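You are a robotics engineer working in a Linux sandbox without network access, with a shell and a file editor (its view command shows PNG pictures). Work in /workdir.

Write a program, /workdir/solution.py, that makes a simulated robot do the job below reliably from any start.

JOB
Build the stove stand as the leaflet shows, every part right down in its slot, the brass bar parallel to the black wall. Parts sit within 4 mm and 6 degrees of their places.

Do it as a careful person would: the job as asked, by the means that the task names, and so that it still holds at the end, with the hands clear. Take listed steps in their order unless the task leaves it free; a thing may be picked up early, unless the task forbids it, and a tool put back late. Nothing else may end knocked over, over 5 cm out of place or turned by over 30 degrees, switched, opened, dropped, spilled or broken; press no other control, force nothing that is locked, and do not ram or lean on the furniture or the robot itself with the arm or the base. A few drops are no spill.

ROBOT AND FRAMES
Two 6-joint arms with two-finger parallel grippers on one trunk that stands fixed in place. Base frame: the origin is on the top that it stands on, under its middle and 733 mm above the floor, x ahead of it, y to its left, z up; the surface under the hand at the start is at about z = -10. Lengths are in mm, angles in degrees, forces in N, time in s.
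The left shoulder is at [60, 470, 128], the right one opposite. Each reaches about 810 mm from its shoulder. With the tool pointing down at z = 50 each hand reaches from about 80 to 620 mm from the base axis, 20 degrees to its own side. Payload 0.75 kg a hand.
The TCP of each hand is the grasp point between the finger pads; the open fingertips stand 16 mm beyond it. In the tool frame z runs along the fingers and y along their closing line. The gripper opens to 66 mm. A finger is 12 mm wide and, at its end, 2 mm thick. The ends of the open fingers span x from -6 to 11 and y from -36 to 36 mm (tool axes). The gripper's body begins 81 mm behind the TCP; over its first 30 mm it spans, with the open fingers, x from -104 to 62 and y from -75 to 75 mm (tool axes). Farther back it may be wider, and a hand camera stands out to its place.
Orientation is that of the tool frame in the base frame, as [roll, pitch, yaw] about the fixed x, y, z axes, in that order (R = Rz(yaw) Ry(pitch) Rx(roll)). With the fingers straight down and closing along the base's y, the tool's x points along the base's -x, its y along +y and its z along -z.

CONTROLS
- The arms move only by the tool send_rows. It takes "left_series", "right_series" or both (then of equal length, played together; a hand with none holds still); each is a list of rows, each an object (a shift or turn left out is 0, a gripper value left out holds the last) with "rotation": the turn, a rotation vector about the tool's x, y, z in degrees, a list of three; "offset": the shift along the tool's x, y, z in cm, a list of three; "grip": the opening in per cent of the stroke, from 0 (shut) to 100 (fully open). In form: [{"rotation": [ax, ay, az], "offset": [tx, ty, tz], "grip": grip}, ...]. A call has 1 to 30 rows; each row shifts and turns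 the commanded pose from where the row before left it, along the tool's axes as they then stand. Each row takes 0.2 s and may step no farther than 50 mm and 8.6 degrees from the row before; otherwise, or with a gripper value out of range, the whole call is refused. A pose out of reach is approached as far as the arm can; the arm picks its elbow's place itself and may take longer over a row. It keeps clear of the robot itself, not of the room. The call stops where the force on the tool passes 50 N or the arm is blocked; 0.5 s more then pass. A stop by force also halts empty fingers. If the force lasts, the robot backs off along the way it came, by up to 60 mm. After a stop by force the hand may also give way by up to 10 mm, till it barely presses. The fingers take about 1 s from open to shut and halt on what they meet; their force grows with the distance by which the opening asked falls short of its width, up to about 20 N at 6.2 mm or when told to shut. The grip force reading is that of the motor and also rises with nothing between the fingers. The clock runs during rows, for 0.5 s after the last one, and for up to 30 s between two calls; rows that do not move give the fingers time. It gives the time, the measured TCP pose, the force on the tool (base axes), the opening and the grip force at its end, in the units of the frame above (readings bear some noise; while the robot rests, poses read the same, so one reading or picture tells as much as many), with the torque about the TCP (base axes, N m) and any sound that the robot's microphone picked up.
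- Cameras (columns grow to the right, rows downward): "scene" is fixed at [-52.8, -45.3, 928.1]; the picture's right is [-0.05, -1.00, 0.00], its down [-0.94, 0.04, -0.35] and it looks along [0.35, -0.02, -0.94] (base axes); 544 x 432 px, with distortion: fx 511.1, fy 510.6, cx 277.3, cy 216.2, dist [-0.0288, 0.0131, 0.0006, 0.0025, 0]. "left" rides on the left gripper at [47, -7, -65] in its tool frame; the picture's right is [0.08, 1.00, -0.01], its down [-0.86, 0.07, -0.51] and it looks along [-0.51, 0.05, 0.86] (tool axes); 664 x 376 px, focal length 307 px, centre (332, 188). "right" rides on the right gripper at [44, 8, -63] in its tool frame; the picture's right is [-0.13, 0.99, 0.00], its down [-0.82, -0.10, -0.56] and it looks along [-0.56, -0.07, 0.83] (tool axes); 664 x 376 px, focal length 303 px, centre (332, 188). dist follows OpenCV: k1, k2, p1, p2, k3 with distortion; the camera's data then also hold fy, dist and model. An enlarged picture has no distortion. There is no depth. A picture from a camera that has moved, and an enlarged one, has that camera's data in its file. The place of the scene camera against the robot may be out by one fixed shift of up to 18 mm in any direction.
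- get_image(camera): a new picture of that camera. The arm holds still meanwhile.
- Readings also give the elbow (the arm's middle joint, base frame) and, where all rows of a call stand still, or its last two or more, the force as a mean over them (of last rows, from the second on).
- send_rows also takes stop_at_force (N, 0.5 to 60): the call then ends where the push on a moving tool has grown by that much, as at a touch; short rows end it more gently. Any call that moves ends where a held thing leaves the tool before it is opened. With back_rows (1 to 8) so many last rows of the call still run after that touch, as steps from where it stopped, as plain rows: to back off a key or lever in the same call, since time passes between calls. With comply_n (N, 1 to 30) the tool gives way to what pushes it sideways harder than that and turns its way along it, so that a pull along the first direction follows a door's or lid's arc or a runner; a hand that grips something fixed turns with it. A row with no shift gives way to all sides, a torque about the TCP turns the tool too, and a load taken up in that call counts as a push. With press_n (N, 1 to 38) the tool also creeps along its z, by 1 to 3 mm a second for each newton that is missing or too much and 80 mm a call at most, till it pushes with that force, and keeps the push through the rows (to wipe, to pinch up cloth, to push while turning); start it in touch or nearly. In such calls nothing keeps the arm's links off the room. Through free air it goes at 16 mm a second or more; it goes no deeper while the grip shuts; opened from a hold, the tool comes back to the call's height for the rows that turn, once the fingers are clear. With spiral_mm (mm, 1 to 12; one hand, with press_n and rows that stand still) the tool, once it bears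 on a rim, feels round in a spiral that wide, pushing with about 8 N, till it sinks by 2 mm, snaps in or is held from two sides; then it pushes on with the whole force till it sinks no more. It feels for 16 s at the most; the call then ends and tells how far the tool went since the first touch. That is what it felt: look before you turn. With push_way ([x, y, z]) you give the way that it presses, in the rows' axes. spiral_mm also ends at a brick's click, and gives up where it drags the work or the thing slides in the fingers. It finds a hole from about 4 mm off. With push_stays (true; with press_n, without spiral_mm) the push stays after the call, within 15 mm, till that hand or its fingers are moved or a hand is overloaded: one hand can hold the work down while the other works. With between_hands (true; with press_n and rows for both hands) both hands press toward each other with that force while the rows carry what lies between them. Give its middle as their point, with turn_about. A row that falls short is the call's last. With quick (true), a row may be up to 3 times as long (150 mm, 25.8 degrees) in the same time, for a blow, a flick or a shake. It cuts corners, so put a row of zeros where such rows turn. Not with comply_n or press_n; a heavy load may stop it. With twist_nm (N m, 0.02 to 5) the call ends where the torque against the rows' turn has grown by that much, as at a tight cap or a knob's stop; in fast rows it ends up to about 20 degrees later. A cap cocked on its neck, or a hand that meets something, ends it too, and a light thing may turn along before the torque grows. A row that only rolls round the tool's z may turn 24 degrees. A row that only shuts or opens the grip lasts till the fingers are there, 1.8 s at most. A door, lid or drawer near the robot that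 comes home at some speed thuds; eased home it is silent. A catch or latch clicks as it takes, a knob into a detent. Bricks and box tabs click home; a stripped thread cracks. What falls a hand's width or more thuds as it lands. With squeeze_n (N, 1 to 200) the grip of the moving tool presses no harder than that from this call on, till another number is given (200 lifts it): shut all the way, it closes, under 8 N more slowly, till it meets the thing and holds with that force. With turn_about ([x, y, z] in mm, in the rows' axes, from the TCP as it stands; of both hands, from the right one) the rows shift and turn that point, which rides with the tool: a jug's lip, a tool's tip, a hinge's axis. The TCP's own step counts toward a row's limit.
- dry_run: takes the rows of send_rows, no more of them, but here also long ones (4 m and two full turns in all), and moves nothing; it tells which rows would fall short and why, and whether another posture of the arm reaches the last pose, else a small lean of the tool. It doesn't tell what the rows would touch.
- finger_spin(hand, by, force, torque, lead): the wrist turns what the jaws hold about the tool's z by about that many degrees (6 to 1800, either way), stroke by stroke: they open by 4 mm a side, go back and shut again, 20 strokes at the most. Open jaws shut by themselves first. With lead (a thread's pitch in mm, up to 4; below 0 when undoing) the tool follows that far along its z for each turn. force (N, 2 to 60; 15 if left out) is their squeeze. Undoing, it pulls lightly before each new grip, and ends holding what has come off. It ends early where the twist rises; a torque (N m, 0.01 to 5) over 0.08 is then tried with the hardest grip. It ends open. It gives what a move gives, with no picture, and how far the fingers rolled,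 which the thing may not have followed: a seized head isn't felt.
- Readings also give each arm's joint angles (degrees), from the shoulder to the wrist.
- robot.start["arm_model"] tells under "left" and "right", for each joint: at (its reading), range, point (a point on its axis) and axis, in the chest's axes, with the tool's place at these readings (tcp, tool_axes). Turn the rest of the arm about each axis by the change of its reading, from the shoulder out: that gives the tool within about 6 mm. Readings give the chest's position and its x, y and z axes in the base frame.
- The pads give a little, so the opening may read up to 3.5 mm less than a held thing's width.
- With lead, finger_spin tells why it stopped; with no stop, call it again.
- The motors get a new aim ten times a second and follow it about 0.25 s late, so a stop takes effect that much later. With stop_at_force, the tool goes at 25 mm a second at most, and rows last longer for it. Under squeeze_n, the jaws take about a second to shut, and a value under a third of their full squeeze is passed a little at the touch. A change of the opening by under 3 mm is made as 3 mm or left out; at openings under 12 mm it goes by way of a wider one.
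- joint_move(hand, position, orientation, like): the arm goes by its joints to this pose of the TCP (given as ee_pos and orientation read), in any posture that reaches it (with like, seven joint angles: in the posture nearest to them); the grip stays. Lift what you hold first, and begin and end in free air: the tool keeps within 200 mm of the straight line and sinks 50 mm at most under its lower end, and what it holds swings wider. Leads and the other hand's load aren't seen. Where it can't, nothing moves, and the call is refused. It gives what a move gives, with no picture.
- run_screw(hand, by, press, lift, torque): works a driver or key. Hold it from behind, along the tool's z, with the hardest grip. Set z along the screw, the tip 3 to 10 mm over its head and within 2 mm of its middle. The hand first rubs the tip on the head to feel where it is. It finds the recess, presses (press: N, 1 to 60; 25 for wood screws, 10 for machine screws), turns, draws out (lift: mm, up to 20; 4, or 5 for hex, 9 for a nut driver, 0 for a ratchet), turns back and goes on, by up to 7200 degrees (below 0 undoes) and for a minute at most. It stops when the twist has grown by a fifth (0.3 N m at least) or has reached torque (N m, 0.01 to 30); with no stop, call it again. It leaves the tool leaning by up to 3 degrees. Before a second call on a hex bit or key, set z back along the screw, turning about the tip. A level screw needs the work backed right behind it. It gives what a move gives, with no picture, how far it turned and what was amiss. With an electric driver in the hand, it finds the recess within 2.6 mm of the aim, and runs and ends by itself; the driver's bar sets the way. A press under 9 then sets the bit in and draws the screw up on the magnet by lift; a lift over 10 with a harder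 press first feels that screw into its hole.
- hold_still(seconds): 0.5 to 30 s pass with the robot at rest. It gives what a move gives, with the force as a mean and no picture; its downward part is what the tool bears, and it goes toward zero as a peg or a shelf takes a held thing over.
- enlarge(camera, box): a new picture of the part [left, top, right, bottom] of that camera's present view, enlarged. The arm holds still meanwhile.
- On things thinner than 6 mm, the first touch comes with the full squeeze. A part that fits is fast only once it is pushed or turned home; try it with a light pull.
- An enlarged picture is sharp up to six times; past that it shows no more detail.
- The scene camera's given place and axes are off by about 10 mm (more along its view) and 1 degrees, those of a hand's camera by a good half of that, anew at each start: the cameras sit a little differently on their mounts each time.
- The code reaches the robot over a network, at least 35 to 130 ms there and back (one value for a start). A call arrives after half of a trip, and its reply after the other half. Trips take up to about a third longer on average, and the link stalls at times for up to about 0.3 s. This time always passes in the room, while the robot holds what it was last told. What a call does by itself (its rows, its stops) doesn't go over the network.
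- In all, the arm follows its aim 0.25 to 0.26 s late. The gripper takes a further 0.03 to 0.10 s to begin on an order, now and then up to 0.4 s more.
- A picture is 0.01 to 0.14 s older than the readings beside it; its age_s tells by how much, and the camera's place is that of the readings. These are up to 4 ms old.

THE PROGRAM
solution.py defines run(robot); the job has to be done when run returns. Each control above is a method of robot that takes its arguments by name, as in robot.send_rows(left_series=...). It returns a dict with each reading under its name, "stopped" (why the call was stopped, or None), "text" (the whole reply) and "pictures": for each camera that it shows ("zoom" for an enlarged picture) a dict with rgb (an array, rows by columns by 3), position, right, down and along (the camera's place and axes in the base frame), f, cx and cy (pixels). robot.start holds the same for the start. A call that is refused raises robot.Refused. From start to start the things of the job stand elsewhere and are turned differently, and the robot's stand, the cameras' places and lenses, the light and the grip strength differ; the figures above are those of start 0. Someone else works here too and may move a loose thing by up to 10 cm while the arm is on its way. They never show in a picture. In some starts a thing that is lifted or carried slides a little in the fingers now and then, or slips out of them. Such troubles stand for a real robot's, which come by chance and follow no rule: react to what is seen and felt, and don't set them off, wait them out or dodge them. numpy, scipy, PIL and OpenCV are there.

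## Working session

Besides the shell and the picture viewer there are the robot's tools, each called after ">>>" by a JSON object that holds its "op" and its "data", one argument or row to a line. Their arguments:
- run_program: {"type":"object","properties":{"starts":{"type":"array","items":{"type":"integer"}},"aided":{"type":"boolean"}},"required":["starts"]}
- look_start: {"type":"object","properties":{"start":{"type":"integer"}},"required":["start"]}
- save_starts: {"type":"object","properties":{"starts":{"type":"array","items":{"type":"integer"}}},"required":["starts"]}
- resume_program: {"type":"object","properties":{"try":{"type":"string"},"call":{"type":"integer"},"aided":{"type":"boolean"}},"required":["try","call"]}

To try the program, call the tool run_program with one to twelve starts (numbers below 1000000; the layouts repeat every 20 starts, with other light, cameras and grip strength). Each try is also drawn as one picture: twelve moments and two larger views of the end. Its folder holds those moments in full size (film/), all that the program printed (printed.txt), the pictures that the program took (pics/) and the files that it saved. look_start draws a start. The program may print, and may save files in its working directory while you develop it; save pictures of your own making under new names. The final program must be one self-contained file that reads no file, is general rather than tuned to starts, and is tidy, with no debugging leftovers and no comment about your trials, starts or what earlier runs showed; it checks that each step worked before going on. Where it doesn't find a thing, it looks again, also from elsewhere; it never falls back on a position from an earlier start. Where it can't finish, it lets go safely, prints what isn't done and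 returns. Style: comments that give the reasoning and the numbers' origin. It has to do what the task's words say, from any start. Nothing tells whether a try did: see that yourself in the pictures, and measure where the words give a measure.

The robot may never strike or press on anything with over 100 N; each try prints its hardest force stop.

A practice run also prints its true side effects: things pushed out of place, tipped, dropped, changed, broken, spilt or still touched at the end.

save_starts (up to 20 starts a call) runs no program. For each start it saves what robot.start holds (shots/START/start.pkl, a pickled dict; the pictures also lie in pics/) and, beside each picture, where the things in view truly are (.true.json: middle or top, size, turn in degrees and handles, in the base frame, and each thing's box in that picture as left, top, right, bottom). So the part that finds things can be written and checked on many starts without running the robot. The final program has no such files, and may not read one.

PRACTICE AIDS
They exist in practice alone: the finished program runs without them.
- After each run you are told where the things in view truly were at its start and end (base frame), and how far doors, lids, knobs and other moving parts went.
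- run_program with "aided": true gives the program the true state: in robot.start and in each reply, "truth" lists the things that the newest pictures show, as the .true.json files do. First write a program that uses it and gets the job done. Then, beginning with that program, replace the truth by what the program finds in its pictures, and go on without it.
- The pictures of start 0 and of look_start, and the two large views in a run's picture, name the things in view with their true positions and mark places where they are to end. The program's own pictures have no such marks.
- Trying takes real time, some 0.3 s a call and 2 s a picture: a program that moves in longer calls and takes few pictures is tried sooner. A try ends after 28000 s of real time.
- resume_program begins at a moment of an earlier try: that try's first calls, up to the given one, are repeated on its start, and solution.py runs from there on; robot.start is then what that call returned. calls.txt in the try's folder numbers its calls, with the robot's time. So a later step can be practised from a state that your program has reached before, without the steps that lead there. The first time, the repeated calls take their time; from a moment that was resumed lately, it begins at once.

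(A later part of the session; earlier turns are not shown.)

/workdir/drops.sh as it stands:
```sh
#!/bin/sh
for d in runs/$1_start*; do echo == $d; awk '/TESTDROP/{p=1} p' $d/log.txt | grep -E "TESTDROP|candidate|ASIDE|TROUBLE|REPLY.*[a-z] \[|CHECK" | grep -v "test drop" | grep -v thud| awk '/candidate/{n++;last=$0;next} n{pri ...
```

```bash
cd /workdir && ./drops.sh 025
```

```text
== runs/025_start64
[120] TESTDROP burner 0.51 [232.77  77.31 174.14]
10 x [144] candidate burner 0.61 [241.15 225.42  40.64] [-1.  0.  0.] 180.0
[177] CHECKPOINT 2 326.8
[188] TESTDROP post 0.66 [328.16  84.76 135.59]
1 x [200] candidate post 0.8 [369.12  32.28   1.93] [-0.21  0.98  0.  ] 102.0
[202] ASIDE post [ 170.   -120.     -6.46]
[250] CHECKPOINT 3 458.6
[262] TESTDROP post 0.43 [313.94  89.29 134.37]
1 x [274] candidate post 0.77 [402.13 166.72   1.93] [0.87 0.5  0.  ] 30.0
[276] ASIDE post [370.   -40.    -6.46]
[327] CHECKPOINT 4 598.0
== runs/025_start65
[117] TESTDROP burner 0.36 [287.82  39.86 157.61]
[137] TROUBLE the burner isn't where it should be
[147] TROUBLE the foot isn't where it should be
5 x [193] candidate burner 0.65 [26.28 79.37 14.17] [0. 0. 1.] 0.0
[257] ASIDE burner [330.     0.    -3.16]
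[269] TROUBLE the burner doesn't go in
[308] CHECKPOINT 2 524.5
[337] TESTDROP post 0.82 [240.57  14.57 130.34]
1 x [349] candidate post 0.69 [253.27 -49.87   5.5 ] [0.5  0.87 0.  ] 60.0
[351] TROUBLE no hand gets at the post
== runs/025_start66
[117] TESTDROP burner 0.7 [239.91  84.54 171.39]
36 x [212] candidate burner 0.54 [ 35.   102.    32.62] [0.31 0.95 0.  ] 72.0
[214] TROUBLE the burner isn't to be found
36 x [298] candidate burner 0.56 [-61.   249.    32.62] [1. 0. 0.] 0.0
36 x [383] candidate burner 0.53 [ 32.   -69.    32.62] [1. 0. 0.] 0.0
36 x [473] candidate burner 0.51 [ 134.   -294.     32.62] [0.67 0.74 0.  ] 48.0
36 x [559] candidate burner 0.57 [101.   333.    32.62] [ 0.67 -0.74  0.  ] -48.0
== runs/025_start69
[117] TESTDROP burner 0.89 [233.06  17.85 173.93]
7 x [141] candidate burner 0.55 [290.39 142.28  28.64] [0. 0. 1.] 0.0
[169] CHECKPOINT 2 315.3
[181] TESTDROP post 0.72 [351.86  42.96 132.83]
1 x [193] candidate post 0.76 [331.68 -13.42   9.4 ] [0.5  0.87 0.  ] 60.0
[196] ASIDE post [330.   -40.     1.15]
[243] CHECKPOINT 3 464.3
[255] TESTDROP post 0.6 [315.34  53.46 133.14]
1 x [267] candidate post 0.73 [328.76  -6.17   9.4 ] [0.5  0.87 0.  ] 60.0
[269] ASIDE post [330.   -40.     1.15]
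[327] CHECKPOINT 4 620.0
== runs/025_start70
[115] TESTDROP dish 0.59 [241.87  57.06 181.15]
1 x [127] candidate dish 0.96 [269.35  87.95   3.53] [0. 0. 1.] 0.0
[154] CHECKPOINT 1 270.6
[186] CHECKPOINT 2 327.7
[198] TESTDROP post 0.58 [417.05  88.61 137.96]
1 x [210] candidate post 0.73 [429.41 161.72   4.42] [0.87 0.5  0.  ] 30.0
[214] TROUBLE no hand gets at the post
== runs/025_start74
[93] TESTDROP dish 0.88 [ 235.45 -113.78  173.04]
4 x [105] candidate dish 0.53 [ 208.47 -118.87   28.06] [0. 0. 1.] 0.0
[107] CHECKPOINT 1 198.5
[134] CHECKPOINT 2 243.5
[168] TESTDROP post 0.65 [171.81 -67.45 118.83]
1 x [180] candidate post 0.75 [266.33  -9.52   5.05] [-0.98  0.21  0.  ] 168.0
[182] TROUBLE no hand gets at the post
```

```bash
cd /workdir && wc -l src/* && cat mk.sh && cat dev/h0.py && cat sumr.sh drops.sh
```

```text
  338 src/a_geom.py
  188 src/b_vision.py
   82 src/bb_overhead.py
  279 src/c_arm.py
  199 src/d_scene.py
  269 src/e_survey.py
  306 src/f_handle.py
  104 src/g_drag.py
   78 src/h_rescue.py
  116 src/z_job.py
 1959 total
#!/bin/sh
# ./mk.sh [harness files...]
cd /workdir && cat src/*.py "$@" > solution.py && python3 -m py_compile solution.py && wc -l solution.py


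# ---- dev harness
import pickle, time, os
np.set_printoptions(precision=2,suppress=True,linewidth=220)
NAMES={'cast foot':'foot','priming dish':'dish','purple burner':'burner','grooved post':'post','vented wall':'red wall','port wall':'black wall','brass cross bar':'brass bar','steel cross bar':'steel bar','post holder':'post holder','plate holder':'plate holder','leaflet':'leaflet'}
def tpose(t): return shift(t['centre'][0],t['centre'][1],t['foot_top_z'][0])@turn(Z,t['yaw']*DEG)
CALLS=[0];TIME=[0]
def note(*a):
    with open('log.txt','a') as f: print(f'[{CALLS[0]}]',*[round(float(x),2) if isinstance(x,(float,np.floating)) else x for x in a],file=f)
def d6(T): return untwist(T)/spread(*[1]*6)
BEST={}
def show(tag,fit):
    note('   ',tag,d6(inv(fit.guess)@fit.pose),'sup',fit.support,fit.count)
    if BEST.get((CALLS[0],tag),-1)>fit.support: return
    BEST[CALLS[0],tag]=fit.support
    os.makedirs('ov',exist_ok=True)
    pl=fit.shape.at(fit.pose)
    for i,v in enumerate(fit.views):
        im=v.rgb.copy();ok=v.shows(pl.points,pl.solids+fit.cover)
        for u in v.project(pl.points[ok]).round().astype(int): im[u[1],u[0]]=(0,255,0)
        cv2.putText(im,f'{CALLS[0]} {tag} {fit.support:.2f}',(3,14),0,.5,(0,0,255),1)
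        cv2.imwrite(f'ov/{CALLS[0]:04d}_{tag.replace(" ","_")}{i}.jpg',im[...,::-1],[cv2.IMWRITE_JPEG_QUALITY,90,cv2.IMWRITE_JPEG_SAMPLING_FACTOR,cv2.IMWRITE_JPEG_SAMPLING_FACTOR_444])
class Wrap:
    def __init__(s,r): s._r=r;s.start=r.start;s.Refused=r.Refused
    def __getattr__(s,n):
        def f(**k):
            CALLS[0]+=1;r=getattr(s._r,n)(**k);TIME[0]=r.get('t',TIME[0])
            extra=[l for l in r['text'].split('\n') if any(w in l for w in('short','sound','heard','thud','click'))]
            if r.get('stopped') or extra: note('REPLY',r.get('t'),r.get('stopped'),extra)
            if r.get('truth'): TRUTH[:]=r['truth']
            return r
        return f
TRUTH=[]
def flat(sc):
    A={a:a.side for a in sc.arms}
    ref=lambda x:None if x is None else A[x] if x in A else sc.things.index(x)
    return dict(calls=CALLS[0],rd={k:v for k,v in sc.arms[0].readings.items() if k!='pictures'},arms=[{k:getattr(a,k) for k in('calibration','aim','lead','mount')} for a in sc.arms],
      things=[(t.name,t.scale,t.local,ref(t.site)) for t in sc.things],grips=[t.grip for t in sc.things],fx=[(f.points,f.directions,f.solids) for f in sc.fixtures[len(ROBOT_STANDS):]],scale=sc.scale,table=sc.table,
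      lost=[ref(t) for t in sc.lost],built=[(ref(t),s) for t,s in sc.built.items()],steps=getattr(sc,'steps',None),truth=list(TRUTH))
def checkpoint(sc):
    note('CHECKPOINT',len(sc.built),TIME[0]);pickle.dump(flat(sc),open(f'ck{CALLS[0]}.pkl','wb'))
def unflat(w,d):
    sc=Scene(w);CALLS[0]=d['calls']
    sc.arms[0].readings.update(d['rd'])
    for a,s in zip(sc.arms,d['arms']): a.__dict__.update(s)
    sc.things=[Thing(n,s,l) for n,s,l,_ in d['things']]
    for t,(*_,r) in zip(sc.things,d['things']): t.site=None if r is None else sc.things[r] if isinstance(r,int) else sc.arms[r=='right']
    for t,g in zip(sc.things,d.get('grips',[])): t.grip=g
    sc.fixtures+=[Shape(*f) for f in d['fx']];sc.scale,sc.table=d['scale'],d['table'];sc.foot=sc.things[0]
    sc.lost=[sc.things[i] for i in d['lost']];sc.built={sc.things[i]:s for i,s in d['built']};sc.steps=d['steps']
    return sc
def restore(robot,path):
    w=Wrap(robot);w.start=dict(pickle.load(open(os.path.dirname(path)+'/start.pkl','rb')));pickle.dump(w.start,open('start.pkl','wb'))
    return unflat(w,pickle.load(open(path,'rb')))
def vflat(v): return dict(rgb=v.rgb,f=v.f,cx=v.centre[0]+.5,cy=v.centre[1]+.5),v.camera,v.fingers
class Quit(BaseException): pass
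_run=run
def run(robot):
    pickle.dump(robot.start,open('start.pkl','wb'))
    with suppress(Quit): _run(Wrap(robot))
#!/bin/sh
# ./sumr.sh 021
for d in runs/$1_start*; do echo "== $d $(tail -1 $d/printed.txt) | entries $(grep -c 'ENTRY' $d/log.txt) fails $(grep 'ENTRY' $d/log.txt | grep False | awk '{printf "%s%s ",$3,$1}')"; grep -E "TROUBLE|REPLY|DRAG|DROPPED" $d/log.txt | cut -c1-170; done
#!/bin/sh
for d in runs/$1_start*; do echo == $d; awk '/TESTDROP/{p=1} p' $d/log.txt | grep -E "TESTDROP|candidate|ASIDE|TROUBLE|REPLY.*[a-z] \[|CHECK" | grep -v "test drop" | grep -v thud| awk '/candidate/{n++;last=$0;next} n{print n" x "last;n=0} /TROUBLE/{t=$0;sub(/^[^ ]* /,"",t);if(t==u)next;u=t} 1' | cut -c1-110; done
```

```bash
cd /workdir && cat src/h_rescue* src/z_job*
```

```text
# ---------------------------------------------------------------- when something goes wrong

def free_spots(scene, part):
    """Places on the bare table (foot's frame), those first that both arms reach best."""
    obstacles = scene.obstacles(part)
    spots = [shift(x, y, scene.table) for x in range(170, 451, 40) for y in range(-400, 401, 40)]
    spots.sort(key=lambda spot: max(norm(spot[:3, 3] - arm.shoulder) for arm in scene.arms))
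    return (inv(scene.foot.pose()) @ spot for spot in spots
            if distance(part.shape.at(spot), obstacles) >= 30)


def set_aside(scene, part):
    """Stands a part on the table: to let go of it, to right it, or to pass it to the other hand."""
    plans = (make_plan(scene, [part], spot, turns(12)) for spot in free_spots(scene, part))
    plan = min(islice(filter(None, plans), 5), key=lambda plan: plan.cost, default=None)
    if not plan:
        raise Trouble(f"no hand gets at the {part.name}")
    arm, spot = plan.arm, scene.foot.pose() @ plan.seat
    note("ASIDE", part.name, spot[:3, 3])
    pick(scene, plan)
    scene.travel(arm, arm.within_reach(shift(z=45) @ spot @ inv(part.local), 1))
    measure_held(scene, arm, part, [scene.look(arm, [part], 30)])
    for _ in range(2):      # the second approach makes up for the first one's error
        arm.reach(shift(z=12) @ spot @ inv(part.local))
    lower(arm, shift(z=-1) @ spot @ inv(part.local), 13)
    note("stood", d6(inv(spot) @ part.pose()), arm.force())
    release(scene, arm, part)
    part.put(shift(*(part.pose() - spot)[:2, 3]) @ spot)


def recover(scene, thing):
    """Finds a lost thing again. A part may have slipped into its seat or back into its holder."""
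    for site, slot in reversed(thing.slots.items()):
        if norm((site.pose() @ slot - thing.pose())[:2, 3]) < 60:
            views = look_round(scene, site)
            guesses = [shift(z=z) @ site.pose() @ slot for z in range(0, int(thing.entry()), 8)]
            fit = max((scene.fit(thing, 2 * PLAY[thing.kind], views, T) for T in guesses),
                      key=lambda fit: fit.merit)
            if fit.support > 0.55:
                thing.put(fit.pose, site)
                scene.lost.remove(thing)
                return
    if thing.flat:
        raise Trouble(f"the {thing.name} is in no slot, and lying flat it can't be picked up")
    search(scene, thing)


def step_back(scene):
    """Gets both hands into free air after a step that failed."""
    for arm in scene.arms:
        with suppress(Trouble):
            for part in scene.on(arm):
                arm.open_to(0)
                if not holds(arm, part):
                    scene.lose(part)
                    arm.open_to(part.width() + 13)
                    arm.lift(42)        # it may still stand between the fingers
            if not scene.on(arm):
                arm.open_to(max(arm.gap() + 8, 15))
            scene.rise(arm)
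            if not scene.on(arm):
                arm.open_to(STROKE)


def persist(scene, step, *arguments):
    """Repeats a step till it works. Whatever has gone missing is searched for first."""
    for remaining in reversed(range(6)):
        try:
            while scene.lost:
                recover(scene, scene.lost[-1])
            return step(scene, *arguments)
        except Trouble as trouble:
            note("TROUBLE", trouble)
            step_back(scene)
            if not remaining:
                raise trouble


# ---------------------------------------------------------------- the job

ORDER = ["dish", "burner", *["post"] * 4, *["red wall"] * 3, "black wall", "brass bar", "steel bar"]


def leaflet_steps(scene):
    """The leaflet's steps, as a part's name and its seat in the foot's frame.

    Among like parts the far seats come first, so that no hand has to reach over a finished one.
    The black wall goes on the side that faces the robot, and the brass bar runs parallel to it.
    """
    s, foot, sides = scene.scale, scene.foot.pose(), turns(4)

    def far_first(seats, arm):
        return sorted(seats, key=lambda seat: -norm((foot @ seat)[:3, 3] - arm.shoulder))

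    posts = [R @ shift(SOCKET_OFFSET * s, SOCKET_OFFSET * s, SOCKET_FLOOR * s) for R in sides]
    front, *rest = sorted(sides, key=lambda R: (foot @ R)[0, 1])
    wall = shift(0, SOCKET_OFFSET * s, FOOT_TOP * s)
    bar = front @ shift(z=(FOOT_TOP + WALL_HEIGHT - NOTCH_DEPTH) * s)
    seats = [shift(z=RECESS_FLOOR * s), shift(z=(RECESS_FLOOR + DISH_FLOOR) * s),
             *far_first(posts, scene.arms[0]), *far_first([R @ wall for R in rest], scene.arms[1]),
             front @ wall, bar, bar @ sides[1]]
    return list(zip(ORDER, seats))


def survey(scene):
    for arm in scene.arms:
        arm.reset_aim()
        arm.open_to(STROKE)
    persist(scene, calibrate)
    views = persist(scene, overview, ROUNDS[0])

    def find(name):
        thing = Thing(name, scene.scale, scene.foot.pose())
        scene.things.append(thing)
        scene.lost.append(thing)
        with suppress(Trouble):     # it stays lost then, and the next step searches on
            search(scene, thing, views)
        return thing

    holders = [find("plate holder"), find("post holder")]
    find_leaflet(scene, views)
    for holder in holders:
        persist(scene, stock, holder)
    find("burner")
    find("dish")


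def settle_foot(scene):
    """The foot is moved for good once the dish and the burner are no longer in its way."""
    (name, seat), *later = leaflet_steps(scene)[len(scene.built):]
    if name == "post":
        bring_foot_in_reach(scene, [(name, seat), *later])
    elif not make_plan(scene, scene.supply(name), seat):
        bring_foot_in_reach(scene, [(name, seat)])
    scene.steps = leaflet_steps(scene)


def add_part(scene, name, seat):
    part = scene.supply(name)[0]
    if part.site in scene.arms or not seated(scene, part, seat, part.pose()):
        plan = make_plan(scene, scene.supply(name), seat)
        if not part.flat and (not plan or part.lies()):
            set_aside(scene, part)
            plan = make_plan(scene, [part], seat)
        if not plan:
            raise Trouble(f"no arm can bring the {name} to its place")
        part = plan.part
        pick(scene, plan)
        place(scene, plan)
        if not seated(scene, part, seat, part.pose()):
            raise Trouble(f"the {name} isn't right down in its place")
    part.put(part.pose(), scene.foot)
    scene.built[part] = seat


def inspect(scene):
    """Looks the whole stand over, as a later step may have disturbed an earlier part."""
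    views, faults = look_round(scene, scene.foot), []
    for part, seat in scene.built.items():
        fit = scene.fit(part, PLAY[part.kind] / 2, views)
        if fit.count > 50 and not (fit.support > 0.4 and seated(scene, part, seat, fit.pose)):
            faults.append(part.name)
    return faults


def build(scene):
    while len(scene.built) < len(ORDER):
        checkpoint(scene)
        if len(scene.built) <= ORDER.index("post"):     # the sockets are still free to pull by
            persist(scene, settle_foot)
        persist(scene, add_part, *scene.steps[len(scene.built)])
    faults = persist(scene, inspect)
    if faults:
        raise Trouble("no longer in place: " + ", ".join(faults))


def run(robot):
    scene = Scene(robot)
    try:
        survey(scene)
        build(scene)
        print("The stand is built.")
    except Trouble as trouble:
        print(f"Not done: {trouble}.")
        print("Parts still to be fitted:", ", ".join(ORDER[len(scene.built):]) or "none")
    for arm in scene.arms:
        with suppress(Trouble):
            for part in scene.on(arm):
                set_aside(scene, part)
    for arm in scene.arms:
        with suppress(Trouble):
            scene.park(arm)
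```

```bash
cd /workdir && ./mk.sh dev/h0.py && cat src/f_handle.py
```

```text
2020 solution.py


# ---------------------------------------------------------------- planning

# The part is first thought of as turned by one of its symmetries, so that y is the closing line.
Plan = namedtuple("Plan", "cost arm part symmetry grip seat")


def effort(scene, arm, T, rise, hand, obstacles):
    """The cost of working at a tool pose that is reached from straight above."""
    strain = max(arm.strain(T), arm.strain(shift(z=rise) @ T))
    if strain > 1:
        return np.inf
    body = scene.room(GRIPPER_BODY.at(T), obstacles)
    if body < 5 or scene.room(hand.at(T), obstacles) < 0:
        return np.inf
    return 2 * strain ** 2 + max(0, 1 - body / 30) + 0.3 * (arm.inverse(T)[5] / np.pi) ** 2


def make_plan(scene, parts, seat, spins=None):
    """The easiest way to bring one of some like parts to a seat (foot's frame), or None."""
    hand = gripper_shape(min(STROKE, parts[0].width() + 12))
    seats = [seat @ R for R in spins or parts[0].turns]
    best = Plan(np.inf, *[None] * 5)
    for part in parts:
        obstacles, held = scene.obstacles(part), part.site in scene.arms
        symmetries = part.turns + part.flips
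        rise = part.entry() + 8 if held else max(42, part.entry() + 20)
        options = [((0, inv(part.local)), part.site)] if held else product(part.grips(), scene.arms)
        for (cost, grip), arm in options:
            if cost >= best.cost:
                continue
            picks = [0] if held else [
                effort(scene, arm, part.pose() @ R @ grip, 52, hand, obstacles) for R in symmetries]
            if cost + min(picks) >= best.cost:
                continue
            puts = [effort(scene, arm, scene.foot.pose() @ T @ grip, rise, hand, obstacles)
                    for T in seats]
            if cost + min(picks) + min(puts) < best.cost:
                best = Plan(cost + min(picks) + min(puts), arm, part, symmetries[np.argmin(picks)],
                            grip, seats[np.argmin(puts)])
    if best.arm: note("PLAN", best.part.name, best.arm.side, best.cost, np.arcsin(best.grip[2, 0]) / DEG)
    return best if best.arm else None


def watch(scene, plan):
    """Sends the free hand to where it sees the part over its seat, and a plate not edge-on."""
    arm, part, foot = scene.other(plan.arm), plan.part, scene.foot
    mouth = foot.pose() @ shift(z=part.entry() + 5) @ plan.seat
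    busy = [gripper_shape(20).at(mouth @ plan.grip)]
    points, target = apply(mouth, part.shape.points[::5]), apply(mouth, part.height / 2 * Z)
    cover = [planes for shape in scene.obstacles(part) + busy for planes in shape.solids]
    passes = [blend(plan.arm.pose(), shift(z=30) @ mouth @ plan.grip, k / 3) for k in range(4)]
    obstacles = scene.obstacles() + busy + [scene.limb(plan.arm, T) for T in passes]

    def merit(T):
        if arm.strain(T) > 0.9 or scene.room(scene.limb(arm, T), obstacles) < 30:
            return -np.inf
        sight = unit((T @ arm.mount)[:3, 3] - target)
        facing = abs(sight @ mouth[:3, 1]) + (len(part.turns) > 2)
        return (arm.would_see(T, points, cover) + min(facing, 0.55)
                + 0.5 * arm.would_see(T, foot.placed().points[::5]))

    middle = (target + foot.pose()[:3, 3] + 100 * Z) / 2
    choices = [arm.viewpoint(middle, far, lean, heading) for far, lean, heading
               in product((350, 430), (42, 30, 18), (0, -25, 25, -50, 50))] + [arm.folded(45)]
    merits, now = np.array([merit(T) for T in choices]), merit(arm.pose())
    note("watch", merits.max(), now)
    for k in np.argsort(-merits + 0.003 * np.arange(len(merits)))[:4]:
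        if merits[k] > now + 0.15 and not scene.route(arm, choices[k])[1]:
            scene.travel(arm, choices[k])
            break


# ---------------------------------------------------------------- measuring at the work

def locate(scene, arm, part):
    """Measures a part that is about to be picked, as this arm sees it."""
    base = part.site or part
    fit = scene.fit(base, scene.doubt(base, 6, 1.5), [scene.look(arm, [base, part], 20)])
    # From so near, a part that has shifted in its slot spoils much of its holder's fit.
    if fit.support < (0.4 if part.site else FOUND):
        raise scene.lose(base)
    base.put(fit.pose)
    if part.site:
        fit = scene.fit(part, PLAY[part.kind], [scene.look(arm, [part])])
        if fit.support < 0.5:
            raise scene.lose(part)
        part.put(fit.pose, base)


def both_views(scene, arm, part):
    """A picture from each hand, both placed by the stand as the first one sees it."""
    foot, views = scene.foot, []
    for eye in (arm, scene.other(arm)):
        view = scene.look(eye, [foot, part, *scene.on(foot)])
        for wider in (1, 3):
            fit = scene.fit(foot, wider * spread(2.5, 2.5, 1.5, .3, .3, .8), [view], without=part)
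            if fit.support > FOUND:
                if not views:
                    foot.put(fit.pose)
                view.camera = foot.pose() @ inv(fit.pose) @ view.camera
                views.append(view)
                break
    if not views:
        raise scene.lose(foot)
    return views


def between_pads(part):
    """A held part's pose in the tool frame, centred and squared up as the flat pads force it."""
    return twist(untwist(part.local @ part.grip) * (1, 0, 1, 0, 1, 0)) @ inv(part.grip)


def measure_held(scene, arm, part, views):
    """Measures how a part sits in the fingers. It may have slid down or swivelled in them."""
    guess = arm.pose() @ between_pads(part)
    sigma = spread(2.5, .7, 3, .8, 3, .01 if part.round else .8)
    depth = part.height - apply(inv(part.local), FINGERTIP)[2]
    fits = {slide: scene.fit(part, sigma, views, shift(z=-slide) @ guess)
            for slide in range(-8, max(1, int(depth)), 8)}
    fit = fits[max(fits, key=lambda slide: fits[slide].merit - 0.001 * abs(slide))]
    if fit.support < FOUND:
        fit = scene.fit(part, sigma * (3, 2, 3, 2, 6, 1), views, guess)
    if fit.support < 0.5 or not holds(arm, part):
        raise Trouble(f"the {part.name} doesn't show in the fingers")
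    part.put(fit.pose, arm)
    note("grip", part.kind, d6(part.local @ part.grip), [round(f.support, 2) for f in fits.values()])


def mouth_of(scene, part, seat, views):
    """The pose, in the foot's frame, at which a part begins to enter its seat.

    The parts that take it have some play in their own seats, so they are measured too.
    """
    mouth = shift(z=part.entry()) @ seat

    def tops(kind, axis):
        """The tops of the two parts of a kind that lie on an axis of the mouth, in its frame."""
        found = []
        for guide in scene.built:
            if guide.kind == kind and abs((inv(seat) @ guide.local)[1 - axis, 3]) < 20:
                fit = scene.fit(guide, spread(.6, .3, .3, .7, .7, 1), views)
                if fit.support > FOUND:
                    guide.put(fit.pose, scene.foot)
                found.append(apply(inv(mouth) @ guide.local, guide.height * Z))
        note("tops", kind, found)
        return sorted(found, key=lambda top: top[axis])

    if part.kind in ("wall", "bar"):
        a, b = tops("post" if part.kind == "wall" else "wall", 0)
        middle = (a + b) / 2
        if part.name == "brass bar":        # its lap has to line up with the other two notches
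            middle[0] = np.mean(tops("wall", 1), axis=0)[0]
        if part.name == "steel bar":
            lap, = tops("bar", 0)
            middle[:2] = lap[0], (middle[1] + 2 * lap[1]) / 3
        mouth = mouth @ pose(middle) @ turn(Z, np.arctan2(*(b - a)[1::-1]))
    if part.kind == "burner":
        dish, = (thing for thing in scene.built if thing.kind == "dish")
        mouth[:2, 3] = dish.local[:2, 3]
    return mouth


def seated(scene, part, seat, T):
    """Whether a part at T is well within the 4 mm and 6 degrees that the job allows."""
    errors = [inv(scene.foot.pose() @ seat @ R) @ T for R in part.turns]
    error = max(errors, key=np.trace)
    middle = part.height / 2 * Z
    turned = untwist(error)[3:] * (1, 1, not part.round)
    note("seated?", part.name, apply(error, middle) - middle, turned / DEG)
    return norm(apply(error, middle) - middle) < 3.2 and norm(turned) < 5 * DEG


# ---------------------------------------------------------------- picking and placing

def holds(arm, part):
    """Empty fingers shut to zero, and the pads give by up to 3.5 mm."""
    return max(0.25, part.width() - 3.5) < arm.gap() < part.width() + 2.5


def lower(arm, goal, most):
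    """Goes straight down to a pose. A joint that sticks makes up for it later, hence the limit."""
    for _ in range(3):
        height = (arm.pose() - goal)[2, 3]
        if height > 2:
            arm.nudge(-min(height, most) * Z)


def pick(scene, plan):
    arm, part, grip = plan.arm, plan.part, plan.grip
    if part.site is arm:
        return
    part.local = part.local @ plan.symmetry
    # At this height the fingertips are just over the part's top.
    clear = part.placed().bounds[1][2] - apply(part.pose() @ grip, FINGERTIP)[2] + 6
    arm.open_to(STROKE)
    scene.travel(arm, shift(z=clear + 20) @ part.pose() @ grip)
    watch(scene, plan)
    arm.reach(shift(z=clear + 14) @ part.pose() @ grip)
    locate(scene, arm, part)
    goal = part.pose() @ grip
    arm.open_to(part.width() + 13)
    play = np.array([2.5, min(2, (arm.gap() - part.width()) / 3)])
    for _ in range(4):
        arm.reach(shift(z=clear) @ goal)
        if np.all(abs((arm.pose() - goal)[:2, 3] @ goal[:2, :2]) < play):
            break
    lower(arm, goal, clear)
    note("at", d6(inv(goal) @ arm.pose()))
    # Fingers too far down the dish or the burner would keep it out of its seat.
    error = (arm.pose() - goal)[:3, 3]
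    if norm(error[:2]) > 6 or not (-2 if part.round else -10) < error[2] < 5:
        raise Trouble(f"the fingers don't get round the {part.name}")
    arm.open_to(0)
    note("shut", d6(inv(goal) @ arm.pose()), arm.gap(), part.width())
    if not holds(arm, part):
        raise Trouble(f"the fingers missed the {part.name}")
    if part.site:
        part.slots[part.site] = part.local
    part.put(part.pose(), arm)
    part.grip = grip
    scene.rise(arm)


def release(scene, arm, part, site=None):
    arm.open_to(part.width() + 16)
    part.put(part.pose(), site)
    arm.lift(42)
    scene.rise(arm)
    arm.open_to(STROKE)


def insert(scene, plan, aside):
    """One try at bringing the part from over its seat, shifted a little aside, right down."""
    arm, part, seat = plan.arm, plan.part, plan.seat
    # The steel bar meets the brass bar's top before it gets to the notches.
    clear = (BAR_HEIGHT - NOTCH_DEPTH) * scene.scale * (part.name == "steel bar")
    arm.reach(shift(z=part.entry() + clear + 7) @ scene.foot.pose() @ seat @ inv(part.local))
    views = both_views(scene, arm, part)
    measure_held(scene, arm, part, views)
    mouth = pose(aside) @ scene.foot.pose() @ mouth_of(scene, part, seat, views)
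    home = scene.foot.pose() @ seat

    def depth():
        return (mouth - part.pose())[2, 3]

    def misfit():
        reach, along, across = SLACK[part.kind]
        ends = np.outer((-reach, reach), X) * scene.scale
        return abs((apply(inv(mouth) @ part.pose(), ends) - ends)[:, :2] / (along, across)).max()

    arm.align(shift(z=clear + 4) @ mouth @ inv(part.local), part.local[:3, 3], misfit)
    note("aligned", d6(inv(mouth) @ part.pose()), aside)
    arm.nudge((depth() - 7) * Z)
    note("ENTRY", part.kind, depth() > 3.3, d6(inv(mouth) @ part.pose()), arm.force())
    if depth() < 3.3:       # a part that stands on the rim lets the soft arm sink by up to 3 mm
        return False
    # All parts slide home by their own weight, and pressing would also pull the hand sideways.
    # The arm presses with about 1 N per mm, so short strokes keep a jam gentle.
    lag = 0
    while part.entry() - depth() > 2 and lag < 9:
        stroke, before = min(part.entry() - depth(), 22), depth()
        arm.nudge(-stroke * Z, 45)
        lag = max(0, lag + stroke - (depth() - before))
        note("down", d6(inv(mouth) @ part.pose()), part.entry(), lag, arm.force())
    if part.entry() - depth() > 3:
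        return False
    for _ in range(3):      # nothing but the hand centres a bar along its notches
        if part.kind == "bar" and norm((home - part.pose())[:2, 3]) > 1.5:
            arm.nudge((home - part.pose())[:3, 3] * (1, 1, 0), 20)
            note("centre", d6(inv(home) @ part.pose()), arm.force())
    # A part that is caught can slide or swivel in the fingers while the hand goes on down. Few of
    # its edges show now, so such a pose has to fit clearly better to be believed.
    views = both_views(scene, arm, part)
    down = scene.fit(part, PLAY[part.kind] / 3, views, home)
    free = scene.fit(part, spread(4, 1, 6, 1, 10, .01), views)
    note("home?", down.support, free.support)
    return down.support > max(0.4, free.support - 0.15) or seated(scene, part, seat, free.pose)


def place(scene, plan):
    arm, part, seat, foot = plan.arm, plan.part, plan.seat, scene.foot
    # The first look is from high enough for a part that has slid down in the fingers.
    over = shift(z=part.entry() + 32) @ foot.pose() @ seat @ inv(part.local)
    part.slots[foot] = seat
    scene.travel(arm, arm.within_reach(over, 1))
    watch(scene, plan)
    measure_held(scene, arm, part, both_views(scene, arm, part))
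    # After a miss the hand is found aside. How much of that came before the touch isn't known.
    drift = np.zeros(3)
    for share in (0, 0.3, 0, 0.5, 0.15):
        if insert(scene, plan, -share * drift):
            break
        drift = np.clip(share * drift + (part.pose() - foot.pose() @ seat)[:3, 3], -4, 4) * (X + Y)
        scene.rise(arm)
    else:
        if not part.flat:       # a new grip may do better
            set_aside(scene, part)
        raise Trouble(f"the {part.name} doesn't go in")
    release(scene, arm, part, foot)
    views = both_views(scene, arm, part)
    fit = scene.fit(part, 1.5 * PLAY[part.kind], views, foot.pose() @ seat)
    if fit.support < 0.5:
        raise scene.lose(part)
    part.put(fit.pose, foot)
```

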